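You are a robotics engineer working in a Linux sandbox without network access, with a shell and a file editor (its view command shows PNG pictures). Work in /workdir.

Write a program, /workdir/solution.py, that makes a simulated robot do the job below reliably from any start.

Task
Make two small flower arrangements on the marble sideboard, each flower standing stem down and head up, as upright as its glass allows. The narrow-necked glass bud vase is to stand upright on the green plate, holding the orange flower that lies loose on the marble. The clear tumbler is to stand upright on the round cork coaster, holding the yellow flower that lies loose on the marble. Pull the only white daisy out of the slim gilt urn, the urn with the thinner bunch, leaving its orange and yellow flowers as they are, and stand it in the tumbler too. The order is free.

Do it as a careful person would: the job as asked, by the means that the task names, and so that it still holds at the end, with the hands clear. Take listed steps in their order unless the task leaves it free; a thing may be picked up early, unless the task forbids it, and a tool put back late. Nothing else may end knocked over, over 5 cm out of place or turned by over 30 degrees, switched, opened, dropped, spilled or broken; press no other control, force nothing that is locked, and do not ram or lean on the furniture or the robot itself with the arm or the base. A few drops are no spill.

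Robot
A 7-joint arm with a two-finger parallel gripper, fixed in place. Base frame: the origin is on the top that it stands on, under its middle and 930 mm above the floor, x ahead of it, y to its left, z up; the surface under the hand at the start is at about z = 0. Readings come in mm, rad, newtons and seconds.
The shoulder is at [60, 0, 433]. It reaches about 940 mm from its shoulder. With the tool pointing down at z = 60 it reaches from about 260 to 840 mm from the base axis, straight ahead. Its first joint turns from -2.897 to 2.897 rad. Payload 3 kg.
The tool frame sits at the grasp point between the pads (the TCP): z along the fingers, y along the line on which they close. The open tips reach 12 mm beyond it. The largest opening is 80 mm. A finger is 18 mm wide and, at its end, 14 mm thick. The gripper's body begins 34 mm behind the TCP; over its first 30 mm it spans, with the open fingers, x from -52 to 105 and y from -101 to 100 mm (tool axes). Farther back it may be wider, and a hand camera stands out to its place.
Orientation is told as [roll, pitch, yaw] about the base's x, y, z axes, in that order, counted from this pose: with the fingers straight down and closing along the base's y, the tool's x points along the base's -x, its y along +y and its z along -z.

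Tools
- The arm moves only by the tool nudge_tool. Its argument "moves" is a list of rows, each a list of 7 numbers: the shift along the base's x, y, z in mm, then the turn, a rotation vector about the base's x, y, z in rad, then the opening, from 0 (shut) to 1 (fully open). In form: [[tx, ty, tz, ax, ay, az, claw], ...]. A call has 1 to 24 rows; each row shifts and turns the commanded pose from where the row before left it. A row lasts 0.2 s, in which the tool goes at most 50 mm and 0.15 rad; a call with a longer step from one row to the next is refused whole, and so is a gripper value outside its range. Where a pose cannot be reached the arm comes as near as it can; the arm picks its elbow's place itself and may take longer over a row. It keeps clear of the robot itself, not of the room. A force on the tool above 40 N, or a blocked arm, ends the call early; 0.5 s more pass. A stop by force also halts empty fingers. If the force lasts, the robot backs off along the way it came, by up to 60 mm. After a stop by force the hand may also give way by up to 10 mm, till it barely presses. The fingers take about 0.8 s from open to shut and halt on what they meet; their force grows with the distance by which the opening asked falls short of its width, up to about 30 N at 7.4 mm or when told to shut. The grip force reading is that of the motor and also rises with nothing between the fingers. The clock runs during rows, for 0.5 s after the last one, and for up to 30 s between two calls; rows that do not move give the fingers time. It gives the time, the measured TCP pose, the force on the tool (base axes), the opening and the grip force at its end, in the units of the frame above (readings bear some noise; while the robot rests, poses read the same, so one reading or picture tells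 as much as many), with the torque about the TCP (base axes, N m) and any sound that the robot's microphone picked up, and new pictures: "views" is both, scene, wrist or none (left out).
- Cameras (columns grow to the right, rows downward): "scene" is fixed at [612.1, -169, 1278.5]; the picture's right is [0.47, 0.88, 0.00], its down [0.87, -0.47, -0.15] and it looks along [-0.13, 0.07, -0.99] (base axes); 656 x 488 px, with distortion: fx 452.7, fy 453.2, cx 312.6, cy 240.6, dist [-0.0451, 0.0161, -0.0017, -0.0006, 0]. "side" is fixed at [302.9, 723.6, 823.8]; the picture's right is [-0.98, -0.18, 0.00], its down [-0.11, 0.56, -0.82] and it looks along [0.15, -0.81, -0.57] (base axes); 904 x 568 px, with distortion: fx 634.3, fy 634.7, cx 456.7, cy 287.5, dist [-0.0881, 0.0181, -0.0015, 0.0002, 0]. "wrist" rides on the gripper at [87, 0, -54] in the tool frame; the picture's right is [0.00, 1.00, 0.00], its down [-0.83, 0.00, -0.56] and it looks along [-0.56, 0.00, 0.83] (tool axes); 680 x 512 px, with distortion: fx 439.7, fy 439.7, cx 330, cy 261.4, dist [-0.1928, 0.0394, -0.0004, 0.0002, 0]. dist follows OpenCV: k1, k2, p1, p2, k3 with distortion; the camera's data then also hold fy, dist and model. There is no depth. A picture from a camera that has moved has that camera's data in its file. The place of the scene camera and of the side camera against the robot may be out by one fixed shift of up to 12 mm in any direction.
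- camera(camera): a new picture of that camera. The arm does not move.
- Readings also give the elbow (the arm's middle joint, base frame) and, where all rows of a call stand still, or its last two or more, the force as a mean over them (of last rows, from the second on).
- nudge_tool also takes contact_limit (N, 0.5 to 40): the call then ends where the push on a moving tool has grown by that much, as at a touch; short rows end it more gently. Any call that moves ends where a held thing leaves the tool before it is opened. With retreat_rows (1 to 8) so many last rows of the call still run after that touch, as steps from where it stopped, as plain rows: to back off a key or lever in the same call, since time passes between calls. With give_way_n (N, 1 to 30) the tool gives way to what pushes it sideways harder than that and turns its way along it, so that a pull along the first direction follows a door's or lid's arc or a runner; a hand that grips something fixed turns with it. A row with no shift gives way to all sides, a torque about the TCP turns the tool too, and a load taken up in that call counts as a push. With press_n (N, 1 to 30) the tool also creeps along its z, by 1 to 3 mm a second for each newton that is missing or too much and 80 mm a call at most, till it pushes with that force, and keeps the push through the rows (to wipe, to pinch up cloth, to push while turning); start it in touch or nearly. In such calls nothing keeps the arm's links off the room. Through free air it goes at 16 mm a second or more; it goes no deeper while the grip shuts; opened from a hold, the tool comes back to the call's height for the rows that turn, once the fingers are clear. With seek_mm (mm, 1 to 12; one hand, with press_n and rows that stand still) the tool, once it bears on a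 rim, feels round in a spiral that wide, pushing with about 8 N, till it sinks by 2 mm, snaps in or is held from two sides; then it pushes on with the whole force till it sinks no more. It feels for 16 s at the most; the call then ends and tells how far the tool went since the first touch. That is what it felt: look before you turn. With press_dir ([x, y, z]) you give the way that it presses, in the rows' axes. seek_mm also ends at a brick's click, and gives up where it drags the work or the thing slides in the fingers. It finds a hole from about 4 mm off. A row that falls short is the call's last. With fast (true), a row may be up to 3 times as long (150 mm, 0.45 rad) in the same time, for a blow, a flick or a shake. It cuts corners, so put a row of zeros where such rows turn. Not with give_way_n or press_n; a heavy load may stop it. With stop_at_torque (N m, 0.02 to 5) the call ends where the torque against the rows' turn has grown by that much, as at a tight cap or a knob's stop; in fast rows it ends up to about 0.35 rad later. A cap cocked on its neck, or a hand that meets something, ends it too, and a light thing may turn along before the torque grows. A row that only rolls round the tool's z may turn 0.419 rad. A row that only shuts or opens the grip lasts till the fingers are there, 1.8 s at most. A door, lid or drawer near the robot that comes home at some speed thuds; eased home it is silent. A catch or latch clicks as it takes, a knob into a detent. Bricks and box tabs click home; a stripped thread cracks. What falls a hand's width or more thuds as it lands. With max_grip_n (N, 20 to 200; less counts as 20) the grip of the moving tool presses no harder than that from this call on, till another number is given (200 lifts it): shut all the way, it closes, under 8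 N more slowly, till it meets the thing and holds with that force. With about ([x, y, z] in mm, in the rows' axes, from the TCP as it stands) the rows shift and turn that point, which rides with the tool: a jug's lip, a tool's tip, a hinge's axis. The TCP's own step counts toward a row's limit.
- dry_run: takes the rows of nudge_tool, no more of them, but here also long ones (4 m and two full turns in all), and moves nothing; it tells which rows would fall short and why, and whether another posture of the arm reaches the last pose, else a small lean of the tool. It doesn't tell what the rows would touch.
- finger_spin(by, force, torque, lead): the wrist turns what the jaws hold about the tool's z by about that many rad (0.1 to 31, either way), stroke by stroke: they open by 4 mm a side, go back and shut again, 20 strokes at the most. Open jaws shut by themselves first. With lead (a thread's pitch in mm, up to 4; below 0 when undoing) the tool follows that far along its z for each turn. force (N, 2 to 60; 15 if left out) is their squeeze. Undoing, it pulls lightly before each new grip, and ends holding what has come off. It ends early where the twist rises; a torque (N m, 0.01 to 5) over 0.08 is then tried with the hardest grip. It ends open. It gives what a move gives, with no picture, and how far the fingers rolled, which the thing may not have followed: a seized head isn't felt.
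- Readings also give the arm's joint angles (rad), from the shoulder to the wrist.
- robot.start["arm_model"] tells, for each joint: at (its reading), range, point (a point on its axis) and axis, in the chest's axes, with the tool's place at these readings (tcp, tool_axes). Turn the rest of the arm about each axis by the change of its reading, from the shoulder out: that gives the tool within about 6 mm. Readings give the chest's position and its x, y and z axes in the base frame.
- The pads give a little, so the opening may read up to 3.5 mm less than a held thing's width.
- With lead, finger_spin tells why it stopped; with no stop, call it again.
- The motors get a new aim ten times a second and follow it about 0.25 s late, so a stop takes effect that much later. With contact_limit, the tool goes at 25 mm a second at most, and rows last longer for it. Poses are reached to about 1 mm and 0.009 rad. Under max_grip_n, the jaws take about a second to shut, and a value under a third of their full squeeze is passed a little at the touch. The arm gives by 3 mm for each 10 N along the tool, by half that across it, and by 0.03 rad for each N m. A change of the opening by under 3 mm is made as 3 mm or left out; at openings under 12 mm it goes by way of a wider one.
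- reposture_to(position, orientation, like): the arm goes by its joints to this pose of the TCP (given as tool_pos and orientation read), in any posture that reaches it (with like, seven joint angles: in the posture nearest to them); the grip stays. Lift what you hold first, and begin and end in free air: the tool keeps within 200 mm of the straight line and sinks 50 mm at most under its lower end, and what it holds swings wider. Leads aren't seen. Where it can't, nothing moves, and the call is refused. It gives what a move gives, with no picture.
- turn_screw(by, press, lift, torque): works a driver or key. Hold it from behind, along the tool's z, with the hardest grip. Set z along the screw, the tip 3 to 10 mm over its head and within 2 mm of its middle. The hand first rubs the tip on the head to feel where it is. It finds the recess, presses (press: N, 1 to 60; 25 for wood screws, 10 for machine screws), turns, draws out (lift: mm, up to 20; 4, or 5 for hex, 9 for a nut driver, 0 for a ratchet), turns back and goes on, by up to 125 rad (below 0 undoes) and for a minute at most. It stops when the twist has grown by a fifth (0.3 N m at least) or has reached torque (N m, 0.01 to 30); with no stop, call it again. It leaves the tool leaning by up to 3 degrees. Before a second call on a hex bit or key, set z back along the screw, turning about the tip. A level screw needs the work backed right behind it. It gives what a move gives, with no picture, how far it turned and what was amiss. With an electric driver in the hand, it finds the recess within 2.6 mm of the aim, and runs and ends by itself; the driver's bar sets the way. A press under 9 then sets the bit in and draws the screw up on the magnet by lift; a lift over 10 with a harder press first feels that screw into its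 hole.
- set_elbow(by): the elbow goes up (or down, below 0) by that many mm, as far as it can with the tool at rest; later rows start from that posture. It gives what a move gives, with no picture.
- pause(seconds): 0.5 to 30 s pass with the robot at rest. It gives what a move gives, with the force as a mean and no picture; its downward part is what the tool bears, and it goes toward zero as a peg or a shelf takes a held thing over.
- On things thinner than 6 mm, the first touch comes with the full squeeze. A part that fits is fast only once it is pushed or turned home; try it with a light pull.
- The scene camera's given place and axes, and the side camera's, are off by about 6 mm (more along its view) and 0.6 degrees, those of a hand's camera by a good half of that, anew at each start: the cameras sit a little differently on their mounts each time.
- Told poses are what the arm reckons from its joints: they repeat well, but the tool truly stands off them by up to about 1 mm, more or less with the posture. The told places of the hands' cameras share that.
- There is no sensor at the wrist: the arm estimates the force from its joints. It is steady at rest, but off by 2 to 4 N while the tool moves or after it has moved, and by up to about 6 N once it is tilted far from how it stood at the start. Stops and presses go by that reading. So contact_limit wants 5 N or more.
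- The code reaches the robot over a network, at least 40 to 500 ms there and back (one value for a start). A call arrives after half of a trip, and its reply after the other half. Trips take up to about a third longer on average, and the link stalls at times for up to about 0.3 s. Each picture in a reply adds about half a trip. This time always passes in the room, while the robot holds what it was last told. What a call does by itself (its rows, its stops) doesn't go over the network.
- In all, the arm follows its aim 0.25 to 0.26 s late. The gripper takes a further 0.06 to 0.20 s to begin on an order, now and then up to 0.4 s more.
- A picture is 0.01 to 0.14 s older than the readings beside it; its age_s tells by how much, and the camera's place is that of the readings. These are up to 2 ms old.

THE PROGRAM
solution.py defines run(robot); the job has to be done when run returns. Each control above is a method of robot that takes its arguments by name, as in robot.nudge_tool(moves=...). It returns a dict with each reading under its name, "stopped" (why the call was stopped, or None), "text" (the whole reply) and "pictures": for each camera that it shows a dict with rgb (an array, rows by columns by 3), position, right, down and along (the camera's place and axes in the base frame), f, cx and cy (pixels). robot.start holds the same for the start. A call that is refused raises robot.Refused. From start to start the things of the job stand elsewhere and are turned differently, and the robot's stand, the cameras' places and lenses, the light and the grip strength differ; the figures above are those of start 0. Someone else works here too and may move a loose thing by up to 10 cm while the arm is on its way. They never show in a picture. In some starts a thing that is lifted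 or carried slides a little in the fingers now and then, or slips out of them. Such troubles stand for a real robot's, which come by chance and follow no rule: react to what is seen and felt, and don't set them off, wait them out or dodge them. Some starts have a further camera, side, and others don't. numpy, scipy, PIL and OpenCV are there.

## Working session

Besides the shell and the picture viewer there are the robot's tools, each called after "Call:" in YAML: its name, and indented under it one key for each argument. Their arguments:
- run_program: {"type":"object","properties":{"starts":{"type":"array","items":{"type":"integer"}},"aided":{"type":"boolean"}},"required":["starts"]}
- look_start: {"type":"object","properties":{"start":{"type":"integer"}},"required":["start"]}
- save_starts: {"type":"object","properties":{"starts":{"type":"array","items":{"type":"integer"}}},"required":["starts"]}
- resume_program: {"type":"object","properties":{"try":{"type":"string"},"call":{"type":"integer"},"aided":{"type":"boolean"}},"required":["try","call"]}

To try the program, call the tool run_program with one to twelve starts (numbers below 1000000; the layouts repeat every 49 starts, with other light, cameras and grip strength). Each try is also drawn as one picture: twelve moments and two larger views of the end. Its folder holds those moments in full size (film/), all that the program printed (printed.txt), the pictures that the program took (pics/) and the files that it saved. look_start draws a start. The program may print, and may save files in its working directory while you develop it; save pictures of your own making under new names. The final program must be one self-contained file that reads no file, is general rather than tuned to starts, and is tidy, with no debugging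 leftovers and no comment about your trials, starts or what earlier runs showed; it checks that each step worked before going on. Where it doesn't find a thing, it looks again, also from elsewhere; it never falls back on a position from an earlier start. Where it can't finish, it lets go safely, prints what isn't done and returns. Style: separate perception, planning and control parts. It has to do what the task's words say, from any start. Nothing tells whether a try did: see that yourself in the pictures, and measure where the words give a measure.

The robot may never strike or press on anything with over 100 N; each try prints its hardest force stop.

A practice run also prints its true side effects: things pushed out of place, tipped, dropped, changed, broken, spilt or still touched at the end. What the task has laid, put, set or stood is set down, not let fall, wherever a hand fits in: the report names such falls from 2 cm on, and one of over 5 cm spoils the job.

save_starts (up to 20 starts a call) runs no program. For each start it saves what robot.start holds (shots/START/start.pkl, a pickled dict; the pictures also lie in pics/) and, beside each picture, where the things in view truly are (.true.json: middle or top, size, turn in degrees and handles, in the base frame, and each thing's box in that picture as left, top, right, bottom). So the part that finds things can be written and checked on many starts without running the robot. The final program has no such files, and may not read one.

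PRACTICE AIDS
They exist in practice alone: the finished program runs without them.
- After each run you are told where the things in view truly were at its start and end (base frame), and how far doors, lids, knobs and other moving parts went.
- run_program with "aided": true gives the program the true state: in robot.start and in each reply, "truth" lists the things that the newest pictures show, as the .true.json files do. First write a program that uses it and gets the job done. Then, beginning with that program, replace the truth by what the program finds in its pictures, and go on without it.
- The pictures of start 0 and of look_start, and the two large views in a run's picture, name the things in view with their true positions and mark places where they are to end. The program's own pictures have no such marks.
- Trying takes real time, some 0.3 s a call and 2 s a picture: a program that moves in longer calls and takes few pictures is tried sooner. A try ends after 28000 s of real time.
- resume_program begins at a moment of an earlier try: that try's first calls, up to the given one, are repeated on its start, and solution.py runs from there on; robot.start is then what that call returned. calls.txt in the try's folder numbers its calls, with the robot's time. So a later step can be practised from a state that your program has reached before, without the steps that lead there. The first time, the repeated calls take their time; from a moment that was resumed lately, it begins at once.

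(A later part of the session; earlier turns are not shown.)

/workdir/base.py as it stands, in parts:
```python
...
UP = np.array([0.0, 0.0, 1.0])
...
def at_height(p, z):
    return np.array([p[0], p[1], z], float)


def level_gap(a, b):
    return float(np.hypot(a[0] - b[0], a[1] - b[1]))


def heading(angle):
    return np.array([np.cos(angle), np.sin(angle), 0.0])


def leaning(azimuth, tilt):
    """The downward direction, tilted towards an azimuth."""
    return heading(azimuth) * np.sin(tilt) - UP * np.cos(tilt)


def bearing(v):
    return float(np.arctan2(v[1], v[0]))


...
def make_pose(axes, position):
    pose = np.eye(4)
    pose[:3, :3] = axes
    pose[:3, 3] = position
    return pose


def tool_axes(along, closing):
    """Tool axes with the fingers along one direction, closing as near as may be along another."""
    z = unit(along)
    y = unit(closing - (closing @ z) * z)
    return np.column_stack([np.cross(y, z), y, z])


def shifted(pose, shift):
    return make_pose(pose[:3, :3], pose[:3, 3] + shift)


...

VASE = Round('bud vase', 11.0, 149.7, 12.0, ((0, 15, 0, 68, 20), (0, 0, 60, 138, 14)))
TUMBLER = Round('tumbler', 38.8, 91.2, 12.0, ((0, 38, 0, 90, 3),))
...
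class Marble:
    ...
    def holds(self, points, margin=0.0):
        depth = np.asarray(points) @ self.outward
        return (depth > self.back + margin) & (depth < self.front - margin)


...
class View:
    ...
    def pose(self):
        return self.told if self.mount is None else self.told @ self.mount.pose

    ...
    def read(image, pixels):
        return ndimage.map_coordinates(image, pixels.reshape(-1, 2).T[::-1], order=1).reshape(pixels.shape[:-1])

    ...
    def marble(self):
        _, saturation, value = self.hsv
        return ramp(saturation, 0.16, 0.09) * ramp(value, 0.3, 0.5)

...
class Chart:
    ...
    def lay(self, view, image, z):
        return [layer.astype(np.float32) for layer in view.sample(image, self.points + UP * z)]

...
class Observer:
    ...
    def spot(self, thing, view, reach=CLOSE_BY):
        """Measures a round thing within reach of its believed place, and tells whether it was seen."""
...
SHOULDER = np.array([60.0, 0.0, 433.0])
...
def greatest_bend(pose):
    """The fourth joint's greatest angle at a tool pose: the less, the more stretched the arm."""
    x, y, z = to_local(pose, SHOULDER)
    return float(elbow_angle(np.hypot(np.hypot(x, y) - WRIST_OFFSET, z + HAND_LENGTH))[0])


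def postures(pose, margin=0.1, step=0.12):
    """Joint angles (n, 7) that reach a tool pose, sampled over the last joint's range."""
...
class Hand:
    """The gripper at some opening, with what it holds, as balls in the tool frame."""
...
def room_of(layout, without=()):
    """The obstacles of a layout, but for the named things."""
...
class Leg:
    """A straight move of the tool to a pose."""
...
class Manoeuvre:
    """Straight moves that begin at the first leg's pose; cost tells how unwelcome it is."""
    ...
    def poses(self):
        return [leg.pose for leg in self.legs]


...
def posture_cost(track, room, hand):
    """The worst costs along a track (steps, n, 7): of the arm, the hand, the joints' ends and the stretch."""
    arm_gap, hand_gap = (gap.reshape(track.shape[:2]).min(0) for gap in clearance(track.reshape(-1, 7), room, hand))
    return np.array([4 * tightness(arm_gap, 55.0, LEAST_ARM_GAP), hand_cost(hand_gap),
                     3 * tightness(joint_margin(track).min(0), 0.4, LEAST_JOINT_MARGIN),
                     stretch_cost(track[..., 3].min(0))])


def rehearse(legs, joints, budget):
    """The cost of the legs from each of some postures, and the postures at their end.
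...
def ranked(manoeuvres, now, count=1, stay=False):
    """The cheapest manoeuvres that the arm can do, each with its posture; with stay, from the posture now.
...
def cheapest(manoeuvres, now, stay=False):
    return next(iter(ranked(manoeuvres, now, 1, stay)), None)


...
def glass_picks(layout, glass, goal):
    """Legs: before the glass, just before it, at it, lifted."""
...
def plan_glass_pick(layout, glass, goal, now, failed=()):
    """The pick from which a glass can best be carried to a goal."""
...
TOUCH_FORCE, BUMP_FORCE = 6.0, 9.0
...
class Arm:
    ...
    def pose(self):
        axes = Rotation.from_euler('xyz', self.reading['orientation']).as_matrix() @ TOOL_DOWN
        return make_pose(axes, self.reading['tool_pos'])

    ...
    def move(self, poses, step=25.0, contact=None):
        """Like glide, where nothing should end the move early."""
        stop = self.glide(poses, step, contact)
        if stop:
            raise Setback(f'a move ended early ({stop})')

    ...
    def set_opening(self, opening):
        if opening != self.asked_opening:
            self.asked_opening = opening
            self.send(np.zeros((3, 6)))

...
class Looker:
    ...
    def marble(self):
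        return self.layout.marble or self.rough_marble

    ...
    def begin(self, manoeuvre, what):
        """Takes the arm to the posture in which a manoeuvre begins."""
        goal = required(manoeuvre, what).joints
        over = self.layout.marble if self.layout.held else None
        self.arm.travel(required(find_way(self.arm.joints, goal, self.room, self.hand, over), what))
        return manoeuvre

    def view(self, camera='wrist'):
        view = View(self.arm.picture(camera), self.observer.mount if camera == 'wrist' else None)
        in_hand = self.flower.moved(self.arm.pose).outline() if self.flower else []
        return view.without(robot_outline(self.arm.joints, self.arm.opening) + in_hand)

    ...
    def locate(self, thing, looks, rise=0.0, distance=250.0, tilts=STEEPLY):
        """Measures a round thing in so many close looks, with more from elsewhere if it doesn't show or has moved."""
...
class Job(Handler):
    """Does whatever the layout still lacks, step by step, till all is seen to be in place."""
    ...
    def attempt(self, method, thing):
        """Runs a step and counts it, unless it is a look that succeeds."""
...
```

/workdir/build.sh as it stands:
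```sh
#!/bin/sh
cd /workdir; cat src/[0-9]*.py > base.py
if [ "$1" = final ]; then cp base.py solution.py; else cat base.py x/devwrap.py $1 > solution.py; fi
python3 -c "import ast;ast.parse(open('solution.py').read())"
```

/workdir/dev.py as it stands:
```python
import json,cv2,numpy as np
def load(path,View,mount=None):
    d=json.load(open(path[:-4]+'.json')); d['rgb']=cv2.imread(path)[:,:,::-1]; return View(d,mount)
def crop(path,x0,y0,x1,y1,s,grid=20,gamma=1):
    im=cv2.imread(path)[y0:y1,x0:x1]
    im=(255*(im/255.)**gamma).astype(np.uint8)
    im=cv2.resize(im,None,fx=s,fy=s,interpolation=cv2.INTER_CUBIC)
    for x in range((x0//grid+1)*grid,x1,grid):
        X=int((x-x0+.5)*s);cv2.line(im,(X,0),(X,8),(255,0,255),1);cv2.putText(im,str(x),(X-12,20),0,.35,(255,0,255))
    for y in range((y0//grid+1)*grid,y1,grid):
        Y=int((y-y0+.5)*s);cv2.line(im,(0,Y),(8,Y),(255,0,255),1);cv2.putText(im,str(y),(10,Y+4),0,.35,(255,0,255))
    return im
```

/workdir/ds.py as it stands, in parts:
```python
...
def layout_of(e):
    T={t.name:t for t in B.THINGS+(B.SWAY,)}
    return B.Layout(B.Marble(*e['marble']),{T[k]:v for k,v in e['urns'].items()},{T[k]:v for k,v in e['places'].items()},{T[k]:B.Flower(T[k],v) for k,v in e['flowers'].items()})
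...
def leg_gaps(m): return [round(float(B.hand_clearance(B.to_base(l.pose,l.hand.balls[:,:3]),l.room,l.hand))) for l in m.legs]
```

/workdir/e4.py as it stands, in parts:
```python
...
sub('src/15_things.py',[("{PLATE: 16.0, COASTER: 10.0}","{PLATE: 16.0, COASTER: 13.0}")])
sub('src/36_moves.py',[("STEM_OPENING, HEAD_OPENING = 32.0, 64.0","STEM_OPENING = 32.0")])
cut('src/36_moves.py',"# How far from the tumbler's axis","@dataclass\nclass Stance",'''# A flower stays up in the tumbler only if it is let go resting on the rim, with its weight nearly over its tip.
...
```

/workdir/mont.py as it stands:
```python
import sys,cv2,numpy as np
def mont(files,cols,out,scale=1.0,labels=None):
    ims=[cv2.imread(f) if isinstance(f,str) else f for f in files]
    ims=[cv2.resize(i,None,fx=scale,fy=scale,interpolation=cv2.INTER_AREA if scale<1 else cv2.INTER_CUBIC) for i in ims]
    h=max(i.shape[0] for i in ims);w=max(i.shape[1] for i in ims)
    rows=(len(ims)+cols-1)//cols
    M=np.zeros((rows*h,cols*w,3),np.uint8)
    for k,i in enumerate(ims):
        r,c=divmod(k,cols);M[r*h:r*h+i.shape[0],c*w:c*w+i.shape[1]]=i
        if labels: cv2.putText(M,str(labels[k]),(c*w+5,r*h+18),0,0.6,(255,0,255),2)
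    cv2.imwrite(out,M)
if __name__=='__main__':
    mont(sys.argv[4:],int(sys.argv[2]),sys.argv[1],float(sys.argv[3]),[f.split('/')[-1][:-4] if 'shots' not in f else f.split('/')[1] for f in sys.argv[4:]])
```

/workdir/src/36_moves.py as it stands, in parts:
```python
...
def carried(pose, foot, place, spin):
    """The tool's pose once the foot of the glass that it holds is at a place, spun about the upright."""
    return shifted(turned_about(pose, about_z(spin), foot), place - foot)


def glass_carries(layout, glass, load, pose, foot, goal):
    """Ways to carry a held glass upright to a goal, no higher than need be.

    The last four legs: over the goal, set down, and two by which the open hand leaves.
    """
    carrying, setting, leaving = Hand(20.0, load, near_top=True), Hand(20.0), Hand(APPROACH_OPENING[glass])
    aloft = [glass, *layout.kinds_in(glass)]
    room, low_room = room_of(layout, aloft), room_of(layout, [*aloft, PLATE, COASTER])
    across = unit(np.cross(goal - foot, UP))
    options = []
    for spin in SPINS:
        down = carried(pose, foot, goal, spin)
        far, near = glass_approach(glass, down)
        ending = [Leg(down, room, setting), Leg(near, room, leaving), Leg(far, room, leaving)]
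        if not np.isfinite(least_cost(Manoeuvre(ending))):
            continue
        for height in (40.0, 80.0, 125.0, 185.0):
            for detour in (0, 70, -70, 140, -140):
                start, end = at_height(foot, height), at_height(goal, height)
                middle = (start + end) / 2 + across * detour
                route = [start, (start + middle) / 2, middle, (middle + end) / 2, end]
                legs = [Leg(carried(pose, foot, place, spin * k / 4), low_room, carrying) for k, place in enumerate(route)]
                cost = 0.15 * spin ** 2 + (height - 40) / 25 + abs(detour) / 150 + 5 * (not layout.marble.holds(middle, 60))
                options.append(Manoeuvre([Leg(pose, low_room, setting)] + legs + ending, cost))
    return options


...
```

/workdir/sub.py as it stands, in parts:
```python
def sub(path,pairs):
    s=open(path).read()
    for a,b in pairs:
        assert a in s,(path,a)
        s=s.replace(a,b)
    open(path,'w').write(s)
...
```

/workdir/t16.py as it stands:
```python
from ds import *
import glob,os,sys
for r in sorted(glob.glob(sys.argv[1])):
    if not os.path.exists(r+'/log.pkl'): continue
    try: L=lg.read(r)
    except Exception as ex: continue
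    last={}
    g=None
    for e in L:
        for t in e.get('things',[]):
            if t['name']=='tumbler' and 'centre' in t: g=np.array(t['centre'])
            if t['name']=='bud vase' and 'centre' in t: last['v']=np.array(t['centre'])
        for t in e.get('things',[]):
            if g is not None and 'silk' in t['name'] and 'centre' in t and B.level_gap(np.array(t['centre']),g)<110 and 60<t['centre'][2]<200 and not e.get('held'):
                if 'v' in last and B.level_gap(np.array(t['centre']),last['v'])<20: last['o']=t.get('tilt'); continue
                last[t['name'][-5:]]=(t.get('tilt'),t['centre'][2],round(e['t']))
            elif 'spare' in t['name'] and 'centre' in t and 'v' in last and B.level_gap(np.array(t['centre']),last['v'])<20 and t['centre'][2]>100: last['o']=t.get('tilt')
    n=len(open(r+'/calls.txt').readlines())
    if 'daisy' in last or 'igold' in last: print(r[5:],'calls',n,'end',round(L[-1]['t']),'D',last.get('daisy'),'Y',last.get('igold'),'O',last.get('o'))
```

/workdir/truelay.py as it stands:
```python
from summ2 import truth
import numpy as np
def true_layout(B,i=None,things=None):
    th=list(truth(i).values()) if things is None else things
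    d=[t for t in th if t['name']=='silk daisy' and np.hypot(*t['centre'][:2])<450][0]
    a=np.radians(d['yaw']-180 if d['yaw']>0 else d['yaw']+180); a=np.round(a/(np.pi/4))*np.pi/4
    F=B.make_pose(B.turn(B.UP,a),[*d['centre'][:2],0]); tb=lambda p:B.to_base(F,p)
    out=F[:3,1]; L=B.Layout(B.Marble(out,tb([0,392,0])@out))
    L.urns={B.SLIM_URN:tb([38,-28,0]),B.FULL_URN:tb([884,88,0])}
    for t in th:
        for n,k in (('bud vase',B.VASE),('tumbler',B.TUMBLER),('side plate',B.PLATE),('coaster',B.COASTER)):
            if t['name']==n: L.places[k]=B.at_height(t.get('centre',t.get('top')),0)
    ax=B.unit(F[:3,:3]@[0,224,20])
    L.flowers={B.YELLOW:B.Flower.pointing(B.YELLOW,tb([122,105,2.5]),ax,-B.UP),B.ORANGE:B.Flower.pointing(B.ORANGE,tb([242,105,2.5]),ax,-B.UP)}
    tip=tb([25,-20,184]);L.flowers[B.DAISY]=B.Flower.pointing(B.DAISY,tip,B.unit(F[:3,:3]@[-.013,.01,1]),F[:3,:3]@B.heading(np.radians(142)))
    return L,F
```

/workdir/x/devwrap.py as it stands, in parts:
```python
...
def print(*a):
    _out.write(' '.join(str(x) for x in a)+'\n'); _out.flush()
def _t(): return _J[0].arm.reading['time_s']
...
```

```bash
cd /workdir && cat > t28.py <<'EOF'
from ds import *
L=lg.read('runs/037_start40')
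e=L[16]; lay=layout_of(e); G=B.TUMBLER
print({k.name:v for k,v in lay.urns.items()},{k.name:v for k,v in lay.places.items()},lay.marble)
goal=lay.places[B.COASTER]+B.UP*6
def report(lay):
    opts=B.glass_picks(lay,G,goal)
    rows=sorted([(leg_gaps(o),round(min(B.greatest_bend(p) for p in o.poses),2),o) for o in opts if np.isfinite(o.cost)],key=lambda r:-min(r[0]))
    for g,b,o in rows[:14]:
        P=B.postures(o.legs[0].pose); s=''
        if len(P):
            w=B.posture_cost(P[None],o.legs[0].room,o.legs[0].hand); s=str(np.isfinite(w).sum(1))+' %.1f'%B.rehearse(o.legs,P,np.full(len(P),1e9))[0].min()
        print(g,b,round(o.cost,1),np.round(o.poses[2][:3,2]*10),len(P),s)
    R=B.ranked(opts,e['joints'],16); print([round(r.cost,1) for r in R])
    p=B.plan_glass_pick(lay,G,goal,e['joints']); print(p and p.cost)
report(lay)
lay.places[B.VASE]=L[8]['places']['bud vase']; report(lay)
EOF
python3 t28.py; python3 -c "
from mont import *
import glob
f=sorted(glob.glob('runs/037_start40/pics/*.png')); print(len(f))
mont([f[2],f[14],f[37],f[38]],2,'o.png',1.0)"
```

```text
{'slim urn': array([ 168.5, -264.7,    0. ]), 'full urn': array([1008.3, -147.2,    0. ])} {'green plate': array([755.2,  32.2,  -0. ]), 'cork coaster': array([ 587.3, -235.3,    0. ]), 'tumbler': array([ 853.6, -130.3,    0. ]), 'bud vase': array([753. ,  31.6,   6. ])} Marble(outward=array([-0.,  1.,  0.]), front=np.float64(155.0))
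[16, 11, 27, 11] 1.46 0.7 [ 7.  4. -6.] 30 [10 30 30 30] 3.0
[18, 16, 27, 11] 1.39 0.7 [ 6.  6. -6.] 25 [ 9 25 25 25] 3.5
[19, 17, 24, 11] 1.42 0.7 [ 4. -7. -6.] 25 [21 25 25 25] inf
[16, 12, 28, 11] 1.46 0.7 [ 6. -6. -6.] 57 [51 57 57 57] 2.6
[18, 9, 11, 9] 1.21 0.7 [ 4.  7. -6.] 15 [ 5 15 15 15] 3.7
[18, 7, 8, 7] 1.26 0.7 [ 2. -8. -6.] 16 [14 16 16 16] inf
[6, 10, 18, 11] 1.41 0.4 [ 4. -6. -7.] 23 [19 23 23 23] 4.5
[5, 9, 21, 11] 1.39 0.4 [ 5.  5. -7.] 19 [11 19 19 19] 4.2
[8, 5, 5, 5] 1.24 0.4 [ 4.  6. -7.] 15 [ 5 15 15 15] 5.9
[12, 5, 22, 10] 1.42 0.7 [ 7. -4. -6.] 56 [48 56 56 56] 3.7
[11, 4, 15, 9] 1.43 0.7 [ 8.  2. -6.] 76 [28 76 76 76] 5.1
[5, 3, 3, 3] 1.29 0.4 [ 2. -7. -7.] 15 [13 15 15 15] inf
[1, 2, 19, 7] 1.45 0.4 [ 5. -5. -7.] 33 [29  0 33 33] inf
[-1, 0, 17, 6] 1.45 0.4 [ 6.  3. -7.] 24 [18  0 24 24] inf
[np.float64(3.7), np.float64(3.9), np.float64(4.5), np.float64(4.5), np.float64(4.7), np.float64(4.8), np.float64(5.3), np.float64(6.0), np.float64(6.5)]
None
[16, 11, 27, 11] 1.46 0.7 [ 7.  4. -6.] 30 [10 30 30 30] 3.0
[18, 16, 27, 11] 1.39 0.7 [ 6.  6. -6.] 25 [ 9 25 25 25] 3.5
[19, 17, 24, 11] 1.42 0.7 [ 4. -7. -6.] 25 [21 25 25 25] 3.6
[16, 12, 28, 11] 1.46 0.7 [ 6. -6. -6.] 57 [53 57 57 57] 2.3
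[18, 9, 11, 9] 1.21 0.7 [ 4.  7. -6.] 15 [ 5 15 15 15] 3.7
[18, 7, 8, 7] 1.26 0.7 [ 2. -8. -6.] 16 [14 16 16 16] 4.4
[6, 10, 18, 11] 1.41 0.4 [ 4. -6. -7.] 23 [19 23 23 23] 4.5
[5, 9, 21, 11] 1.39 0.4 [ 5.  5. -7.] 19 [11 19 19 19] 4.2
[8, 5, 5, 5] 1.24 0.4 [ 4.  6. -7.] 15 [ 5 15 15 15] 5.9
[12, 5, 22, 10] 1.42 0.7 [ 7. -4. -6.] 56 [48 56 56 56] 3.7
[11, 4, 20, 9] 1.43 0.7 [ 8.  2. -6.] 76 [28 76 76 76] 5.1
[5, 3, 3, 3] 1.29 0.4 [ 2. -7. -7.] 15 [13 15 15 15] inf
[1, 2, 19, 7] 1.45 0.4 [ 5. -5. -7.] 33 [29  0 33 33] inf
[-1, 0, 17, 6] 1.45 0.4 [ 6.  3. -7.] 24 [18  0 24 24] inf
[np.float64(3.4), np.float64(3.9), np.float64(4.5), np.float64(4.5), np.float64(4.7), np.float64(4.7), np.float64(4.8), np.float64(5.3), np.float64(5.4), np.float64(6.0), np.float64(6.5)]
None
42
```

View /workdir/o.png

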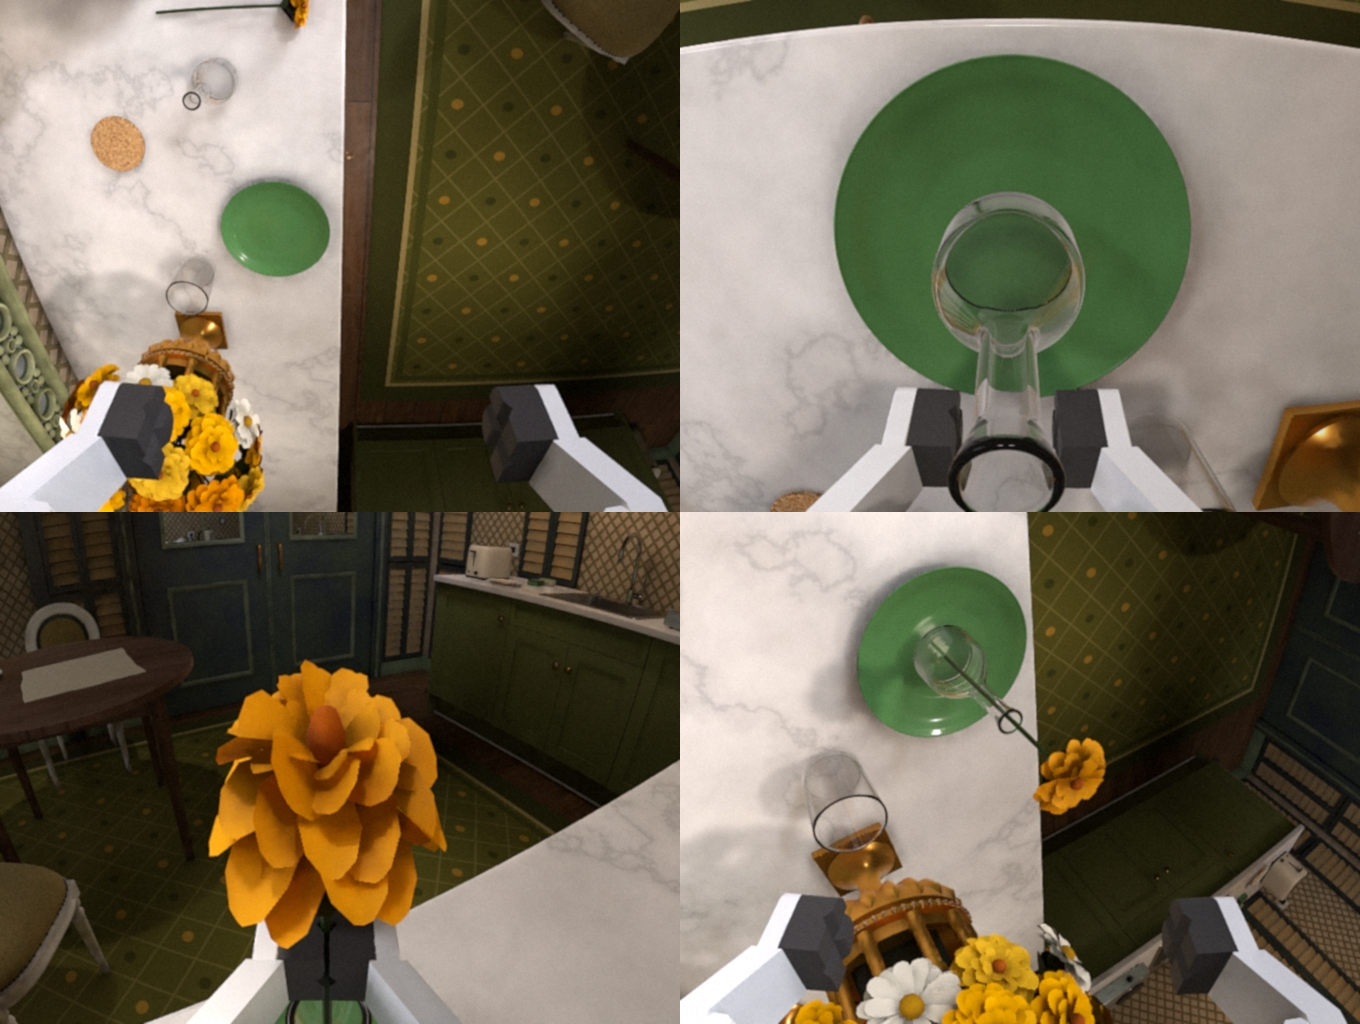

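```bash
cd /workdir && cat sumr.sh; cat src/10_geometry.py | sed -n 1,114p; for n in $(ls -d runs/0* | sed 's/runs\///; s/_.*//' | uniq); do ./sumr.sh $n 2>/dev/null | grep reach; done
```

```text
#!/bin/sh
# summary of one run number
python3 t16.py "runs/$1_*" | awk '{print $1,$5,"D"$7$8,"Y"$11$12,"O",$15}' | tr '\n' ';'; echo
grep -H "Setback\|Not done\|Trace" runs/$1_*/dev.txt | sed 's/runs.//; s/.dev.txt//' | cut -c1-150 | uniq -c
grep -H CHANGED runs/$1_*/dev.txt | python3 -c "
import sys,re,numpy as np
for l in sys.stdin:
    n=[float(x) for x in re.findall(r'-?\d+\.?\d*',l.split('CHANGED')[1])]
    a,b=np.array(n[:3]),np.array(n[3:6]); d=np.hypot(*(a-b)[:2])
    if d>7: print(l[5:17],l.split('CHANGED')[1].strip(),round(d),'reach',round(np.hypot(b[0]-60,b[1])))
"
# =============================================================================
# Geometry (mm and rad, base frame; a pose is a 4 x 4 matrix)
# =============================================================================

UP = np.array([0.0, 0.0, 1.0])
TOOL_DOWN = np.diag([-1.0, 1.0, -1.0])


def unit(v):
    v = np.asarray(v, float)
    return v / np.maximum(np.linalg.norm(v, axis=-1, keepdims=True), 1e-12)


def norm(v):
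    return float(np.linalg.norm(v))


def at_height(p, z):
    return np.array([p[0], p[1], z], float)


def level_gap(a, b):
    return float(np.hypot(a[0] - b[0], a[1] - b[1]))


def heading(angle):
    return np.array([np.cos(angle), np.sin(angle), 0.0])


def leaning(azimuth, tilt):
    """The downward direction, tilted towards an azimuth."""
    return heading(azimuth) * np.sin(tilt) - UP * np.cos(tilt)


def bearing(v):
    return float(np.arctan2(v[1], v[0]))


def wrap(angle):
    return (angle + np.pi) % (2 * np.pi) - np.pi


def angle_between(a, b):
    return float(np.arccos(np.clip(unit(a) @ unit(b), -1, 1)))


def turn(axis, angle):
    return Rotation.from_rotvec(unit(axis) * angle).as_matrix()


def turn_between(a, b):
    """The shortest turn that takes direction a to direction b."""
    return turn(np.cross(a, b), angle_between(a, b))


def rotvec(matrix):
    return Rotation.from_matrix(matrix).as_rotvec()


def make_pose(axes, position):
    pose = np.eye(4)
    pose[:3, :3] = axes
    pose[:3, 3] = position
    return pose


def tool_axes(along, closing):
    """Tool axes with the fingers along one direction, closing as near as may be along another."""
    z = unit(along)
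    y = unit(closing - (closing @ z) * z)
    return np.column_stack([np.cross(y, z), y, z])


def shifted(pose, shift):
    return make_pose(pose[:3, :3], pose[:3, 3] + shift)


def turned_about(pose, matrix, pivot):
    return make_pose(matrix @ pose[:3, :3], pivot + matrix @ (pose[:3, 3] - pivot))


def to_base(pose, points):
    return np.asarray(points, float) @ pose[:3, :3].T + pose[:3, 3]


def to_local(pose, points):
    return (np.asarray(points, float) - pose[:3, 3]) @ pose[:3, :3]


def blend(a, b, part):
    step = Rotation.from_rotvec(rotvec(b[:3, :3] @ a[:3, :3].T) * part).as_matrix()
    return make_pose(step @ a[:3, :3], a[:3, 3] + part * (b[:3, 3] - a[:3, 3]))


def pose_gap(a, b):
    return norm(b[:3, 3] - a[:3, 3]), norm(rotvec(b[:3, :3] @ a[:3, :3].T))


def poses_between(a, b, step_mm, step_rad):
    distance, angle = pose_gap(a, b)
    count = max(1, int(np.ceil(max(distance / step_mm, angle / step_rad))))
    return [blend(a, b, (k + 1) / count) for k in range(count)]


def circle_points(centre, radius, count):
    angles = np.linspace(0, 2 * np.pi, count, endpoint=False)
    return centre + radius * np.column_stack([np.cos(angles), np.sin(angles), np.zeros(count)])


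def ball_points(centre, radius):
    rings = [circle_points(UP * np.sin(rise), np.cos(rise), 16) for rise in np.linspace(-1.3, 1.3, 7)]
    return centre + radius * np.vstack(rings)


024_start1/d tumbler [ 902. -102.   46.] -> [868. -70.  46.] 0 47 reach 811
024_start1/d tumbler [868. -70.  46.] -> [ 868. -133.   46.] 0 63 reach 819
024_start3/d tumbler [ 474. -230.   52.] -> [ 473. -220.   52.] 0 10 reach 468
024_start3/d tumbler [ 475. -228.   52.] -> [ 486. -224.   52.] 0 12 reach 481
025_start1/d tumbler [ 690. -243.   52.] -> [ 698. -238.   52.] 0 9 reach 681
025_start2/d tumbler [ 509. -668.   46.] -> [ 433. -724.   46.] 0 94 reach 814
025_start5/d tumbler [ 473. -733.   46.] -> [ 501. -677.   46.] 0 63 reach 808
025_start6/d tumbler [640. -98.  52.] -> [633. -93.  52.] 0 9 reach 580
027_start7/d tumbler [ 331. -616.   52.] -> [ 335. -608.   52.] 0 9 reach 667
031_start0/d tumbler [ 896. -172.   46.] -> [881. -96.  46.] 0 77 reach 827
031_start13/ tumbler [ 810. -225.   46.] -> [ 727. -260.   46.] 0 90 reach 716
031_start14/ tumbler [ 559. -689.   46.] -> [ 643. -723.   46.] 0 91 reach 929
034_start10/ tumbler [ 467. -732.   46.] -> [ 519. -750.   46.] 0 55 reach 879
034_start21/ tumbler [ 384. -459.   52.] -> [ 390. -454.   52.] 0 8 reach 561
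035_start13/ tumbler [ 810. -225.   46.] -> [ 781. -138.   46.] 0 92 reach 734
035_start16/ tumbler [ 638. -635.   46.] -> [ 668. -593.   46.] 0 52 reach 849
035_start8/d tumbler [ 891. -203.   46.] -> [ 843. -171.   46.] 0 58 reach 801
036_start14/ tumbler [ 375. -630.   52.] -> [ 373. -622.   52.] 0 8 reach 696
036_start18/ tumbler [ 422. -754.   46.] -> [ 431. -702.   46.] 0 53 reach 794
037_start38/ tumbler [ 493. -687.   46.] -> [ 439. -754.   46.] 0 86 reach 844
```

```bash
cd /workdir && cat > e.py <<'EOF'
from sub import *
sub('src/36_moves.py',[
('''        for height in (40.0, 80.0, 125.0, 185.0):
            for detour in (0, 70, -70, 140, -140):
                start, end = at_height(foot, height), at_height(goal, height)
                middle = (start + end) / 2 + across * detour
                route = [start, (start + middle) / 2, middle, (middle + end) / 2, end]
                legs = [Leg(carried(pose, foot, place, spin * k / 4), low_room, carrying) for k, place in enumerate(route)]
                cost = 0.15 * spin ** 2 + (height - 40) / 25 + abs(detour) / 150 + 5 * (not layout.marble.holds(middle, 60))
                options.append(Manoeuvre([Leg(pose, low_room, setting)] + legs + ending, cost))
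''','''        for height, detour, drawn in product((40.0, 80.0, 125.0, 185.0), (0, 70, -70, 140, -140), (0, 50)):
            start, end = at_height(foot - heading(bearing(pose[:3, 2])) * drawn, height), at_height(goal, height)
            middle = (start + end) / 2 + across * detour
            route = [start, (start + middle) / 2, middle, (middle + end) / 2, end]
            legs = [Leg(carried(pose, foot, place, spin * k / 4), room if drawn and not k else low_room, carrying)
                    for k, place in enumerate(route)]
            cost = 0.15 * spin ** 2 + (height - 40) / 25 + abs(detour) / 150 + drawn / 100
            options.append(Manoeuvre([Leg(pose, low_room, setting)] + legs + ending, cost + 5 * (not layout.marble.holds(middle, 60))))
'''),
('''    """Ways to carry a held glass upright to a goal, no higher than need be.
''','''    """Ways to carry a held glass upright to a goal, no higher than need be; some first draw it out from under a bunch.
''')])
EOF
python3 e.py; cat src/00_head.py; cat truelay.py; cat src/30_arm.py
```

```text
"""Makes two small flower arrangements on a marble sideboard.

The parts, in order: geometry, the things and their sizes, perception (pictures
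to places), planning (places to motions), control (motions to robot calls) and
the job itself, which looks, acts and checks step by step.
"""

import copy
import heapq
from collections import Counter
from dataclasses import dataclass, field, replace
from functools import cached_property

import cv2
import numpy as np
from scipy import ndimage, optimize
from scipy.spatial.transform import Rotation


from summ2 import truth
import numpy as np
def true_layout(B,i=None,things=None):
    th=list(truth(i).values()) if things is None else things
    d=[t for t in th if t['name']=='silk daisy' and np.hypot(*t['centre'][:2])<450][0]
    a=np.radians(d['yaw']-180 if d['yaw']>0 else d['yaw']+180); a=np.round(a/(np.pi/4))*np.pi/4
    F=B.make_pose(B.turn(B.UP,a),[*d['centre'][:2],0]); tb=lambda p:B.to_base(F,p)
    out=F[:3,1]; L=B.Layout(B.Marble(out,tb([0,392,0])@out))
    L.urns={B.SLIM_URN:tb([38,-28,0]),B.FULL_URN:tb([884,88,0])}
    for t in th:
        for n,k in (('bud vase',B.VASE),('tumbler',B.TUMBLER),('side plate',B.PLATE),('coaster',B.COASTER)):
            if t['name']==n: L.places[k]=B.at_height(t.get('centre',t.get('top')),0)
    ax=B.unit(F[:3,:3]@[0,224,20])
    L.flowers={B.YELLOW:B.Flower.pointing(B.YELLOW,tb([122,105,2.5]),ax,-B.UP),B.ORANGE:B.Flower.pointing(B.ORANGE,tb([242,105,2.5]),ax,-B.UP)}
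    tip=tb([25,-20,184]);L.flowers[B.DAISY]=B.Flower.pointing(B.DAISY,tip,B.unit(F[:3,:3]@[-.013,.01,1]),F[:3,:3]@B.heading(np.radians(142)))
    return L,F
# =============================================================================
# Planning: the arm's kinematics
# =============================================================================

SHOULDER = np.array([60.0, 0.0, 433.0])
UPPER_ARM, ELBOW_OFFSET, FOREARM, WRIST_OFFSET, HAND_LENGTH = 316.0, 82.5, 384.0, 88.0, 207.0
JOINT_LOW = np.array([-2.862, -1.727, -2.862, 0.105, -2.862, -0.575, -3.647])
JOINT_HIGH = np.array([2.862, 1.727, 2.862, 3.036, 2.862, 3.124, 2.076])
QUARTER = np.array([[1.0, 0, 0], [0, 0, -1], [0, 1, 0]])
LINK_TWIST = [np.eye(3), QUARTER.T, QUARTER, QUARTER, QUARTER.T, QUARTER, QUARTER]
LINK_SHIFT = np.array([SHOULDER, [0, 0, 0], [0, -UPPER_ARM, 0], [ELBOW_OFFSET, 0, 0],
                       [-ELBOW_OFFSET, FOREARM, 0], [0, 0, 0], [WRIST_OFFSET, -HAND_LENGTH, 0]])
JOINT_SIGN = np.array([1, 1, 1, -1, 1, -1, 1.0])
JOINT_ZERO = np.array([0, 0, 0, 0, 0, np.pi, np.pi])


def about_z(angles):
    out = np.zeros(np.shape(angles) + (3, 3))
    out[..., 0, 0] = out[..., 1, 1] = np.cos(angles)
    out[..., 1, 0] = np.sin(angles)
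    out[..., 0, 1] = -out[..., 1, 0]
    out[..., 2, 2] = 1
    return out


def link_frames(joints):
    """Axes (n, 7, 3, 3) and origins (n, 7, 3) of the links; the last link is the tool."""
    spins = about_z(np.atleast_2d(joints) * JOINT_SIGN + JOINT_ZERO)
    axes, origins = np.empty_like(spins), np.empty(spins.shape[:3])
    frame, origin = np.eye(3), np.zeros(3)
    for k in range(7):
        origin = origin + frame @ LINK_SHIFT[k]
        frame = frame @ LINK_TWIST[k] @ spins[:, k]
        axes[:, k], origins[:, k] = frame, origin
    return axes, origins


def tool_pose(joints):
    axes, origins = link_frames(joints)
    return make_pose(axes[0, 6], origins[0, 6])


def joint_margin(joints):
    return np.minimum(joints - JOINT_LOW, JOINT_HIGH - joints).min(axis=-1)


def elbow_angle(span):
    """The fourth joint's angle that puts the wrist so far from the shoulder, and whether there is one."""
    upper, fore = np.hypot(UPPER_ARM, ELBOW_OFFSET), np.hypot(FOREARM, ELBOW_OFFSET)
    cos_bend = (span ** 2 - upper ** 2 - fore ** 2) / (2 * upper * fore)
    straight = np.arctan2(ELBOW_OFFSET, UPPER_ARM) + np.arctan2(ELBOW_OFFSET, FOREARM)
    return straight + np.arccos(np.clip(cos_bend, -1, 1)), np.abs(cos_bend) < 1


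def greatest_bend(pose):
    """The fourth joint's greatest angle at a tool pose: the less, the more stretched the arm."""
    x, y, z = to_local(pose, SHOULDER)
    return float(elbow_angle(np.hypot(np.hypot(x, y) - WRIST_OFFSET, z + HAND_LENGTH))[0])


def postures(pose, margin=0.1, step=0.12):
    """Joint angles (n, 7) that reach a tool pose, sampled over the last joint's range."""
    q7 = np.tile(np.arange(JOINT_LOW[6] + margin, JOINT_HIGH[6] - margin, step), 2)
    branch = np.repeat([1.0, -1.0], len(q7) // 2)
    frame6 = pose[:3, :3] @ about_z(-q7 - np.pi) @ QUARTER.T
    back = SHOULDER - (pose[:3, 3] - frame6 @ LINK_SHIFT[6])
    q4, within_reach = elbow_angle(np.linalg.norm(back, axis=1))
    vx = UPPER_ARM * np.sin(q4) + ELBOW_OFFSET * (1 - np.cos(q4))
    vy = -UPPER_ARM * np.cos(q4) - ELBOW_OFFSET * np.sin(q4) - FOREARM
    local = np.einsum('nij,ni->nj', frame6, back)
    sin5 = local[:, 2] / vx
    q5 = np.arctan2(sin5, branch * np.sqrt(np.maximum(1 - sin5 ** 2, 0)))
    spin6 = np.arctan2(vy, vx * np.cos(q5)) - np.arctan2(local[:, 1], local[:, 0])
    q6 = wrap(np.pi - spin6 - 1.3) + 1.3
    frame3 = frame6 @ about_z(-spin6) @ QUARTER.T @ about_z(-q5) @ QUARTER @ about_z(q4) @ QUARTER.T
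    q1 = np.arctan2(frame3[:, 1, 2], frame3[:, 0, 2])
    q2 = np.arccos(np.clip(frame3[:, 2, 2], -1, 1))
    q3 = np.arctan2(frame3[:, 2, 1], -frame3[:, 2, 0])
    exists = within_reach & (np.abs(sin5) < 1)
    forward = np.column_stack([q1, q2, q3, q4, q5, q6, q7])[exists]
    backward = np.column_stack([wrap(q1 + np.pi), -q2, wrap(q3 + np.pi), q4, q5, q6, q7])[exists]
    found = np.vstack([forward, backward])
    return found[joint_margin(found) > margin]


def jacobians(axes, origins):
    """How the tool moves (in m) and turns for each joint: (n, 6, 7)."""
    spin = axes[:, :, :, 2] * JOINT_SIGN[:, None]
    move = np.cross(spin, origins[:, 6:7] - origins) / 1000
    return np.concatenate([move, spin], axis=2).transpose(0, 2, 1)


def follow(joints, poses):
    """Postures (steps, n, 7) that follow tool poses with least joint motion, and the worst miss in mm."""
    joints = np.atleast_2d(joints).copy()
    track, worst = [], np.zeros(len(joints))
    for pose in poses:
        for attempt in range(4):
            axes, origins = link_frames(joints)
            twist = 0.5 * np.cross(axes[:, 6].transpose(0, 2, 1), pose[:3, :3].T).sum(1)
            error = np.hstack([(pose[:3, 3] - origins[:, 6]) / 1000, twist])
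            miss = np.linalg.norm(error * [1000, 1000, 1000, 200, 200, 200], axis=1)
            if attempt == 3 or miss.max() < 0.3:
                break
            jac = jacobians(axes, origins)
            gain = np.linalg.solve(jac @ jac.transpose(0, 2, 1) + 2e-4 * np.eye(6), error[:, :, None])
            joints = joints + np.clip((jac.transpose(0, 2, 1) @ gain)[:, :, 0], -0.3, 0.3)
        worst = np.maximum(worst, miss)
        track.append(joints)
    return np.array(track), worst
```

```bash
cd /workdir && sed -i 's/^from functools import cached_property/from functools import cached_property\nfrom itertools import product/' src/00_head.py && ./build.sh && python3 t28.py | grep -v "^\[" | tail -3; cat > t29.py <<'EOF'
from ds import *
import sys
now=lg.read('runs/037_start40')[16]['joints']
def cases(i,K):
    rng=np.random.default_rng(i); lay=true_layout(B,i)[0]; p0=lay.places[B.TUMBLER]; out=[p0]
    while len(out)<=K:
        p=p0+B.heading(rng.uniform(0,6.283))*rng.uniform(47,97)
        ok=lay.marble.holds(p,70) and all(B.level_gap(p,lay.places[t])>r+39+8 for t,r in ((B.PLATE,99),(B.COASTER,50),(B.VASE,36))) and B.level_gap(p,lay.urns[B.FULL_URN])>125
        if ok: out.append(p)
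    return lay,out
if __name__=='__main__':
  for i in eval(sys.argv[1]):
    lay,P=cases(i,int(sys.argv[2])); t=time.time()
    v=B.plan_glass_pick(lay,B.VASE,lay.places[B.PLATE]+B.UP*6,now); s=f'{i} V {v and round(v.cost,1)} T'
    lay.places[B.VASE]=lay.places[B.PLATE]+B.UP*6
    for p in P:
        lay.places[B.TUMBLER]=p; t=time.time()
        q=B.plan_glass_pick(lay,B.TUMBLER,lay.places[B.COASTER]+B.UP*6,now)
        s+=' | '+(f'{q.cost:.1f}' if q else 'NONE')+f' r{B.level_gap(p,B.SHOULDER):.0f} u{B.level_gap(p,lay.urns[B.FULL_URN]):.0f} {time.time()-t:.0f}s'
    print(s,flush=True)
EOF
export OMP_NUM_THREADS=1; (timeout 570 python3 t29.py "range(0,25)" 5 > f1.txt & timeout 570 python3 t29.py "range(25,49)" 5 > f2.txt; wait); cat f1.txt f2.txt
```

```text
{'slim urn': array([ 168.5, -264.7,    0. ]), 'full urn': array([1008.3, -147.2,    0. ])} {'green plate': array([755.2,  32.2,  -0. ]), 'cork coaster': array([ 587.3, -235.3,    0. ]), 'tumbler': array([ 853.6, -130.3,    0. ]), 'bud vase': array([753. ,  31.6,   6. ])} Marble(outward=array([-0.,  1.,  0.]), front=np.float64(155.0))
5.501654268615267
5.54521851973829
0 V 1.0 T | 2.4 r854 u238 0s | 1.1 r826 u292 1s | NONE r897 u190 0s | NONE r909 u249 0s | 0.6 r802 u318 0s | 0.2 r771 u332 0s
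1 V 0.5 T | 1.7 r848 u225 0s | NONE r901 u201 0s | 0.4 r817 u269 0s | NONE r888 u189 0s | 0.3 r804 u268 0s | 3.8 r862 u220 1s
2 V 0.7 T | 0.3 r805 u290 0s | 0.2 r752 u338 0s | 1.3 r856 u245 0s | 0.4 r812 u319 0s | 0.2 r778 u311 0s | 0.7 r733 u356 0s
3 V 2.1 T | 2.6 r821 u198 2s | NONE r862 u139 0s | 4.8 r867 u223 1s | NONE r866 u130 0s | 0.7 r767 u245 0s | 2.6 r833 u231 4s
4 V 1.6 T | 1.2 r791 u211 0s | NONE r860 u142 0s | 4.9 r842 u167 1s | 0.8 r742 u237 0s | 3.0 r812 u168 0s | NONE r846 u138 0s
5 V 1.5 T | 0.8 r841 u273 0s | NONE r928 u205 0s | 0.6 r818 u321 0s | 1.6 r855 u243 4s | 0.2 r798 u322 0s | 3.9 r866 u231 4s
6 V 0.2 T | 0.1 r741 u356 0s | 0.1 r685 u420 0s | 0.6 r818 u283 1s | 0.1 r729 u401 0s | 0.1 r733 u392 0s | 0.7 r817 u267 0s
7 V 2.2 T | 0.5 r840 u262 0s | 2.4 r866 u279 0s | NONE r894 u218 0s | 0.2 r752 u345 0s | 7.4 r887 u212 0s | NONE r908 u203 0s
8 V 0.7 T | 1.1 r855 u189 0s | NONE r912 u171 0s | 0.2 r791 u244 0s | NONE r901 u126 0s | 1.9 r846 u178 0s | 6.6 r867 u158 1s
9 V 2.0 T | 2.1 r864 u240 0s | NONE r925 u184 0s | 2.1 r866 u234 0s | NONE r925 u172 0s | NONE r957 u154 0s | NONE r899 u235 0s
10 V 0.2 T | 0.5 r838 u243 0s | 6.8 r879 u186 1s | NONE r892 u203 0s | 0.4 r817 u291 0s | NONE r896 u257 0s | 0.2 r761 u337 0s
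11 V 0.3 T | 0.6 r794 u345 0s | 0.8 r788 u327 0s | 2.4 r865 u314 2s | 0.2 r810 u303 0s | 0.2 r817 u293 0s | 1.9 r864 u273 0s
12 V 0.7 T | 0.2 r774 u266 0s | 0.9 r783 u241 0s | 0.9 r730 u296 1s | 0.1 r762 u301 0s | 1.2 r857 u214 0s | 0.7 r845 u193 0s
13 V 1.3 T | 0.3 r783 u226 0s | 4.0 r860 u211 1s | 1.6 r822 u232 1s | NONE r853 u133 0s | 0.1 r759 u270 0s | 11.9 r876 u184 2s
14 V 0.8 T | 0.6 r851 u247 0s | NONE r915 u182 0s | NONE r908 u200 0s | 4.0 r873 u234 0s | NONE r922 u178 0s | 0.2 r796 u304 0s
15 V 0.4 T | 1.9 r868 u237 0s | NONE r924 u222 0s | 0.3 r818 u285 0s | 1.6 r864 u263 0s | NONE r916 u212 0s | 0.2 r800 u326 0s
16 V 0.7 T | 1.6 r859 u199 0s | 0.4 r840 u200 0s | 5.3 r870 u228 0s | 1.8 r861 u181 0s | NONE r948 u129 0s | NONE r901 u218 0s
17 V 0.2 T | 0.7 r845 u261 0s | NONE r888 u251 0s | 0.2 r793 u326 0s | 0.6 r844 u234 0s | 2.1 r855 u283 0s | 0.4 r826 u250 0s
18 V 0.4 T | 0.5 r836 u304 0s | 0.2 r787 u339 0s | 7.5 r883 u234 2s | 7.8 r873 u326 3s | 0.3 r807 u355 0s | NONE r916 u214 0s
19 V 1.4 T | 2.8 r870 u176 0s | 0.3 r825 u215 0s | 0.2 r789 u251 0s | NONE r938 u128 0s | 0.2 r779 u261 0s | 0.2 r799 u253 0s
20 V 0.2 T | 0.3 r822 u222 0s | 0.2 r795 u229 0s | 4.8 r863 u162 1s | 0.1 r774 u259 0s | NONE r887 u137 0s | 0.3 r818 u267 0s
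21 V 1.1 T | 0.9 r851 u293 0s | NONE r926 u253 0s | NONE r891 u287 0s | NONE r890 u333 0s | 0.3 r809 u346 0s | NONE r905 u215 0s
22 V 1.8 T | 0.2 r773 u284 0s | 0.2 r737 u340 0s | 0.4 r842 u260 0s | 0.4 r828 u204 0s | 0.4 r844 u245 0s | 0.1 r735 u304 0s
23 V 0.9 T | 0.7 r835 u269 0s | 10.0 r886 u248 1s | 0.4 r823 u274 0s | 4.8 r875 u270 0s | 0.3 r798 u299 0s | 10.6 r887 u239 1s
24 V 2.8 T | 0.2 r788 u321 0s | 0.2 r769 u321 0s | 0.1 r764 u326 0s | 0.4 r840 u276 0s | 1.1 r850 u243 0s | 0.3 r826 u268 0s
25 V 0.8 T | 1.3 r797 u178 0s | 4.4 r815 u160 1s | 1.2 r801 u179 0s | NONE r832 u143 0s | 2.6 r827 u189 1s | 0.9 r735 u242 0s
26 V 2.4 T | 0.5 r832 u280 0s | 0.4 r800 u333 0s | 1.1 r845 u244 0s | NONE r905 u223 0s | 1.9 r850 u294 0s | 0.5 r822 u318 0s
27 V 0.8 T | 0.3 r815 u294 0s | 1.1 r858 u276 0s | 1.7 r803 u295 0s | 8.8 r887 u212 1s | 0.6 r842 u256 0s | NONE r906 u203 0s
28 V 1.7 T | 3.5 r868 u230 1s | NONE r959 u139 0s | NONE r911 u192 0s | 11.7 r887 u215 1s | NONE r961 u136 0s | 0.6 r839 u281 0s
29 V 0.6 T | 2.4 r862 u259 1s | NONE r893 u274 0s | 0.3 r829 u272 0s | 1.7 r859 u288 0s | 0.2 r797 u313 0s | NONE r896 u261 0s
30 V 0.3 T | 0.5 r839 u289 0s | 0.8 r795 u355 1s | 1.3 r855 u325 0s | NONE r918 u199 0s | 0.8 r789 u340 1s | 1.2 r783 u367 1s
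31 V 0.3 T | 0.3 r811 u304 0s | 1.6 r857 u253 0s | 2.8 r851 u307 0s | 1.0 r840 u303 0s | 0.4 r825 u271 0s | 0.9 r851 u248 0s
32 V 0.5 T | 2.4 r865 u204 0s | 0.7 r834 u208 0s | 0.2 r804 u264 0s | NONE r925 u222 0s | NONE r922 u126 0s | NONE r935 u153 0s
33 V 1.8 T | 2.0 r814 u175 0s | 0.2 r739 u241 0s | NONE r871 u141 0s | 0.1 r770 u238 0s | 2.7 r837 u203 1s | 6.6 r822 u151 1s
34 V 0.8 T | 0.8 r789 u184 0s | 0.6 r785 u209 0s | 0.1 r703 u270 0s | 0.2 r698 u276 0s | 2.0 r803 u179 0s | NONE r838 u136 0s
35 V 0.3 T | 0.3 r823 u274 0s | 0.2 r753 u344 0s | NONE r905 u203 0s | 0.3 r825 u280 0s | 0.2 r752 u350 0s | NONE r913 u185 0s
36 V 0.2 T | 0.2 r792 u335 0s | 0.7 r854 u268 0s | 0.7 r840 u330 0s | 0.3 r776 u402 0s | 0.5 r745 u367 1s | 0.9 r843 u346 0s
37 V 0.9 T | 2.1 r857 u211 0s | 1.9 r848 u248 0s | NONE r928 u139 0s | 0.5 r823 u247 0s | NONE r907 u162 0s | 4.9 r874 u194 0s
38 V 1.9 T | 0.2 r812 u289 0s | 0.2 r777 u335 0s | 2.9 r871 u250 0s | 0.6 r853 u244 0s | 7.1 r884 u219 1s | 0.4 r755 u355 1s
39 V 2.1 T | 0.2 r798 u329 0s | 0.2 r777 u328 0s | 0.3 r806 u377 0s | 0.2 r773 u333 0s | 1.3 r860 u252 0s | 4.9 r873 u286 0s
40 V 0.6 T | 2.7 r806 u168 1s | 1.9 r813 u189 1s | 0.5 r791 u213 0s | 0.6 r742 u232 0s | 0.2 r750 u236 0s | NONE r840 u137 0s
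41 V 2.0 T | 5.5 r862 u235 1s | NONE r931 u176 0s | 2.7 r851 u265 2s | NONE r927 u170 0s | 0.8 r825 u282 1s | NONE r932 u178 0s
42 V 0.7 T | 2.0 r811 u174 0s | 3.8 r839 u190 3s | NONE r877 u154 1s | 3.1 r840 u203 2s | 0.2 r735 u238 0s | 0.2 r778 u248 0s
43 V 0.2 T | 1.1 r853 u227 0s | 0.5 r834 u262 0s | NONE r938 u138 0s | 0.3 r811 u281 0s | 3.1 r867 u240 0s | 0.2 r787 u287 0s
44 V 0.3 T | 0.4 r837 u268 0s | 0.5 r834 u295 0s | 1.8 r746 u352 1s | 0.8 r811 u328 0s | 0.6 r818 u310 0s | 4.5 r873 u225 1s
45 V 0.8 T | 2.3 r863 u238 0s | 0.3 r809 u311 0s | NONE r896 u271 0s | 0.2 r782 u322 0s | NONE r905 u251 0s | 0.2 r787 u296 0s
46 V 0.5 T | 1.0 r854 u249 0s | NONE r901 u199 0s | 0.2 r783 u314 0s | NONE r897 u202 0s | 6.8 r880 u263 0s | 0.3 r818 u312 0s
47 V 1.5 T | 6.0 r867 u239 1s | 0.8 r819 u317 1s | 0.7 r832 u259 0s | NONE r912 u228 0s | NONE r939 u152 0s | 0.6 r819 u274 0s
48 V 2.1 T | 3.3 r863 u227 0s | 0.4 r795 u291 0s | 0.4 r778 u317 0s | 0.4 r790 u298 0s | 0.9 r837 u269 0s | NONE r914 u178 0s
```

```bash
cd /workdir && cat > x/hook.py <<'EOF'

def hook_poses(foot,azimuth,tilt,side,depth=16.0):
    along=leaning(azimuth,tilt); far=-leaning(azimuth+np.pi,np.pi/2-tilt)
    rim=foot+UP*TUMBLER.height-heading(azimuth)*(TUMBLER.radius-3.0)
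    return make_pose(tool_axes(along,far*side),rim-far*40+along*(depth-12))
def run(robot):
    j=Job(robot); arm=j.arm
    def state(s):
        j.view('scene'); t=[t for t in _log[-1]['things'] if t['name']=='tumbler' and 'centre' in t]
        j.view(); t+=[t for t in _log[-1]['things'] if t['name']=='tumbler' and 'centre' in t]
        print('#',s,arm.pose[:3,3],arm.reading['ft_force'],[(t['centre'],t.get('tilt')) for t in t[:1]])
    try:
        j.attempt(j.search,None); j.locate(TUMBLER,2); j.locate(TUMBLER,1); lay=j.layout
        arm.set_opening(80.0)
        for rise in (0.0,):
            foot=lay.places[TUMBLER]; opts=[]
            for az in bearing(foot-SHOULDER)+np.radians([0,15,-15]):
                for side in (1,-1):
                    h=hook_poses(foot,az,np.radians(38),side); room=room_of(lay,[TUMBLER])
                    opts.append(Manoeuvre([Leg(shifted(h,UP*50),room_of(lay),Hand()),Leg(h,room,Hand()),Leg(shifted(h,-heading(az)*70),room,Hand())],0.0,az))
            m=j.begin(cheapest(opts,arm.joints),'hook'); print(m.cost,m.joints)
            j.observer.spot(TUMBLER,j.view())
            arm.move(m.poses[1:2],5.0,BUMP_FORCE); state('hooked')
            for k in range(5):
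                arm.move([shifted(arm.pose,-heading(m.note)*7+UP*rise)],3.5,BUMP_FORCE); state(f'pull {k}')
            arm.move([shifted(arm.pose,heading(m.note)*20)],3.5); state('back')
            arm.move([shifted(arm.pose,UP*40)],3.5); state('up')
    except Exception: print(traceback.format_exc())
    finally: print('END t',_t()); pickle.dump(_log,open('log.pkl','wb'))
EOF
./build.sh x/hook.py
```

```text
(no output)
```

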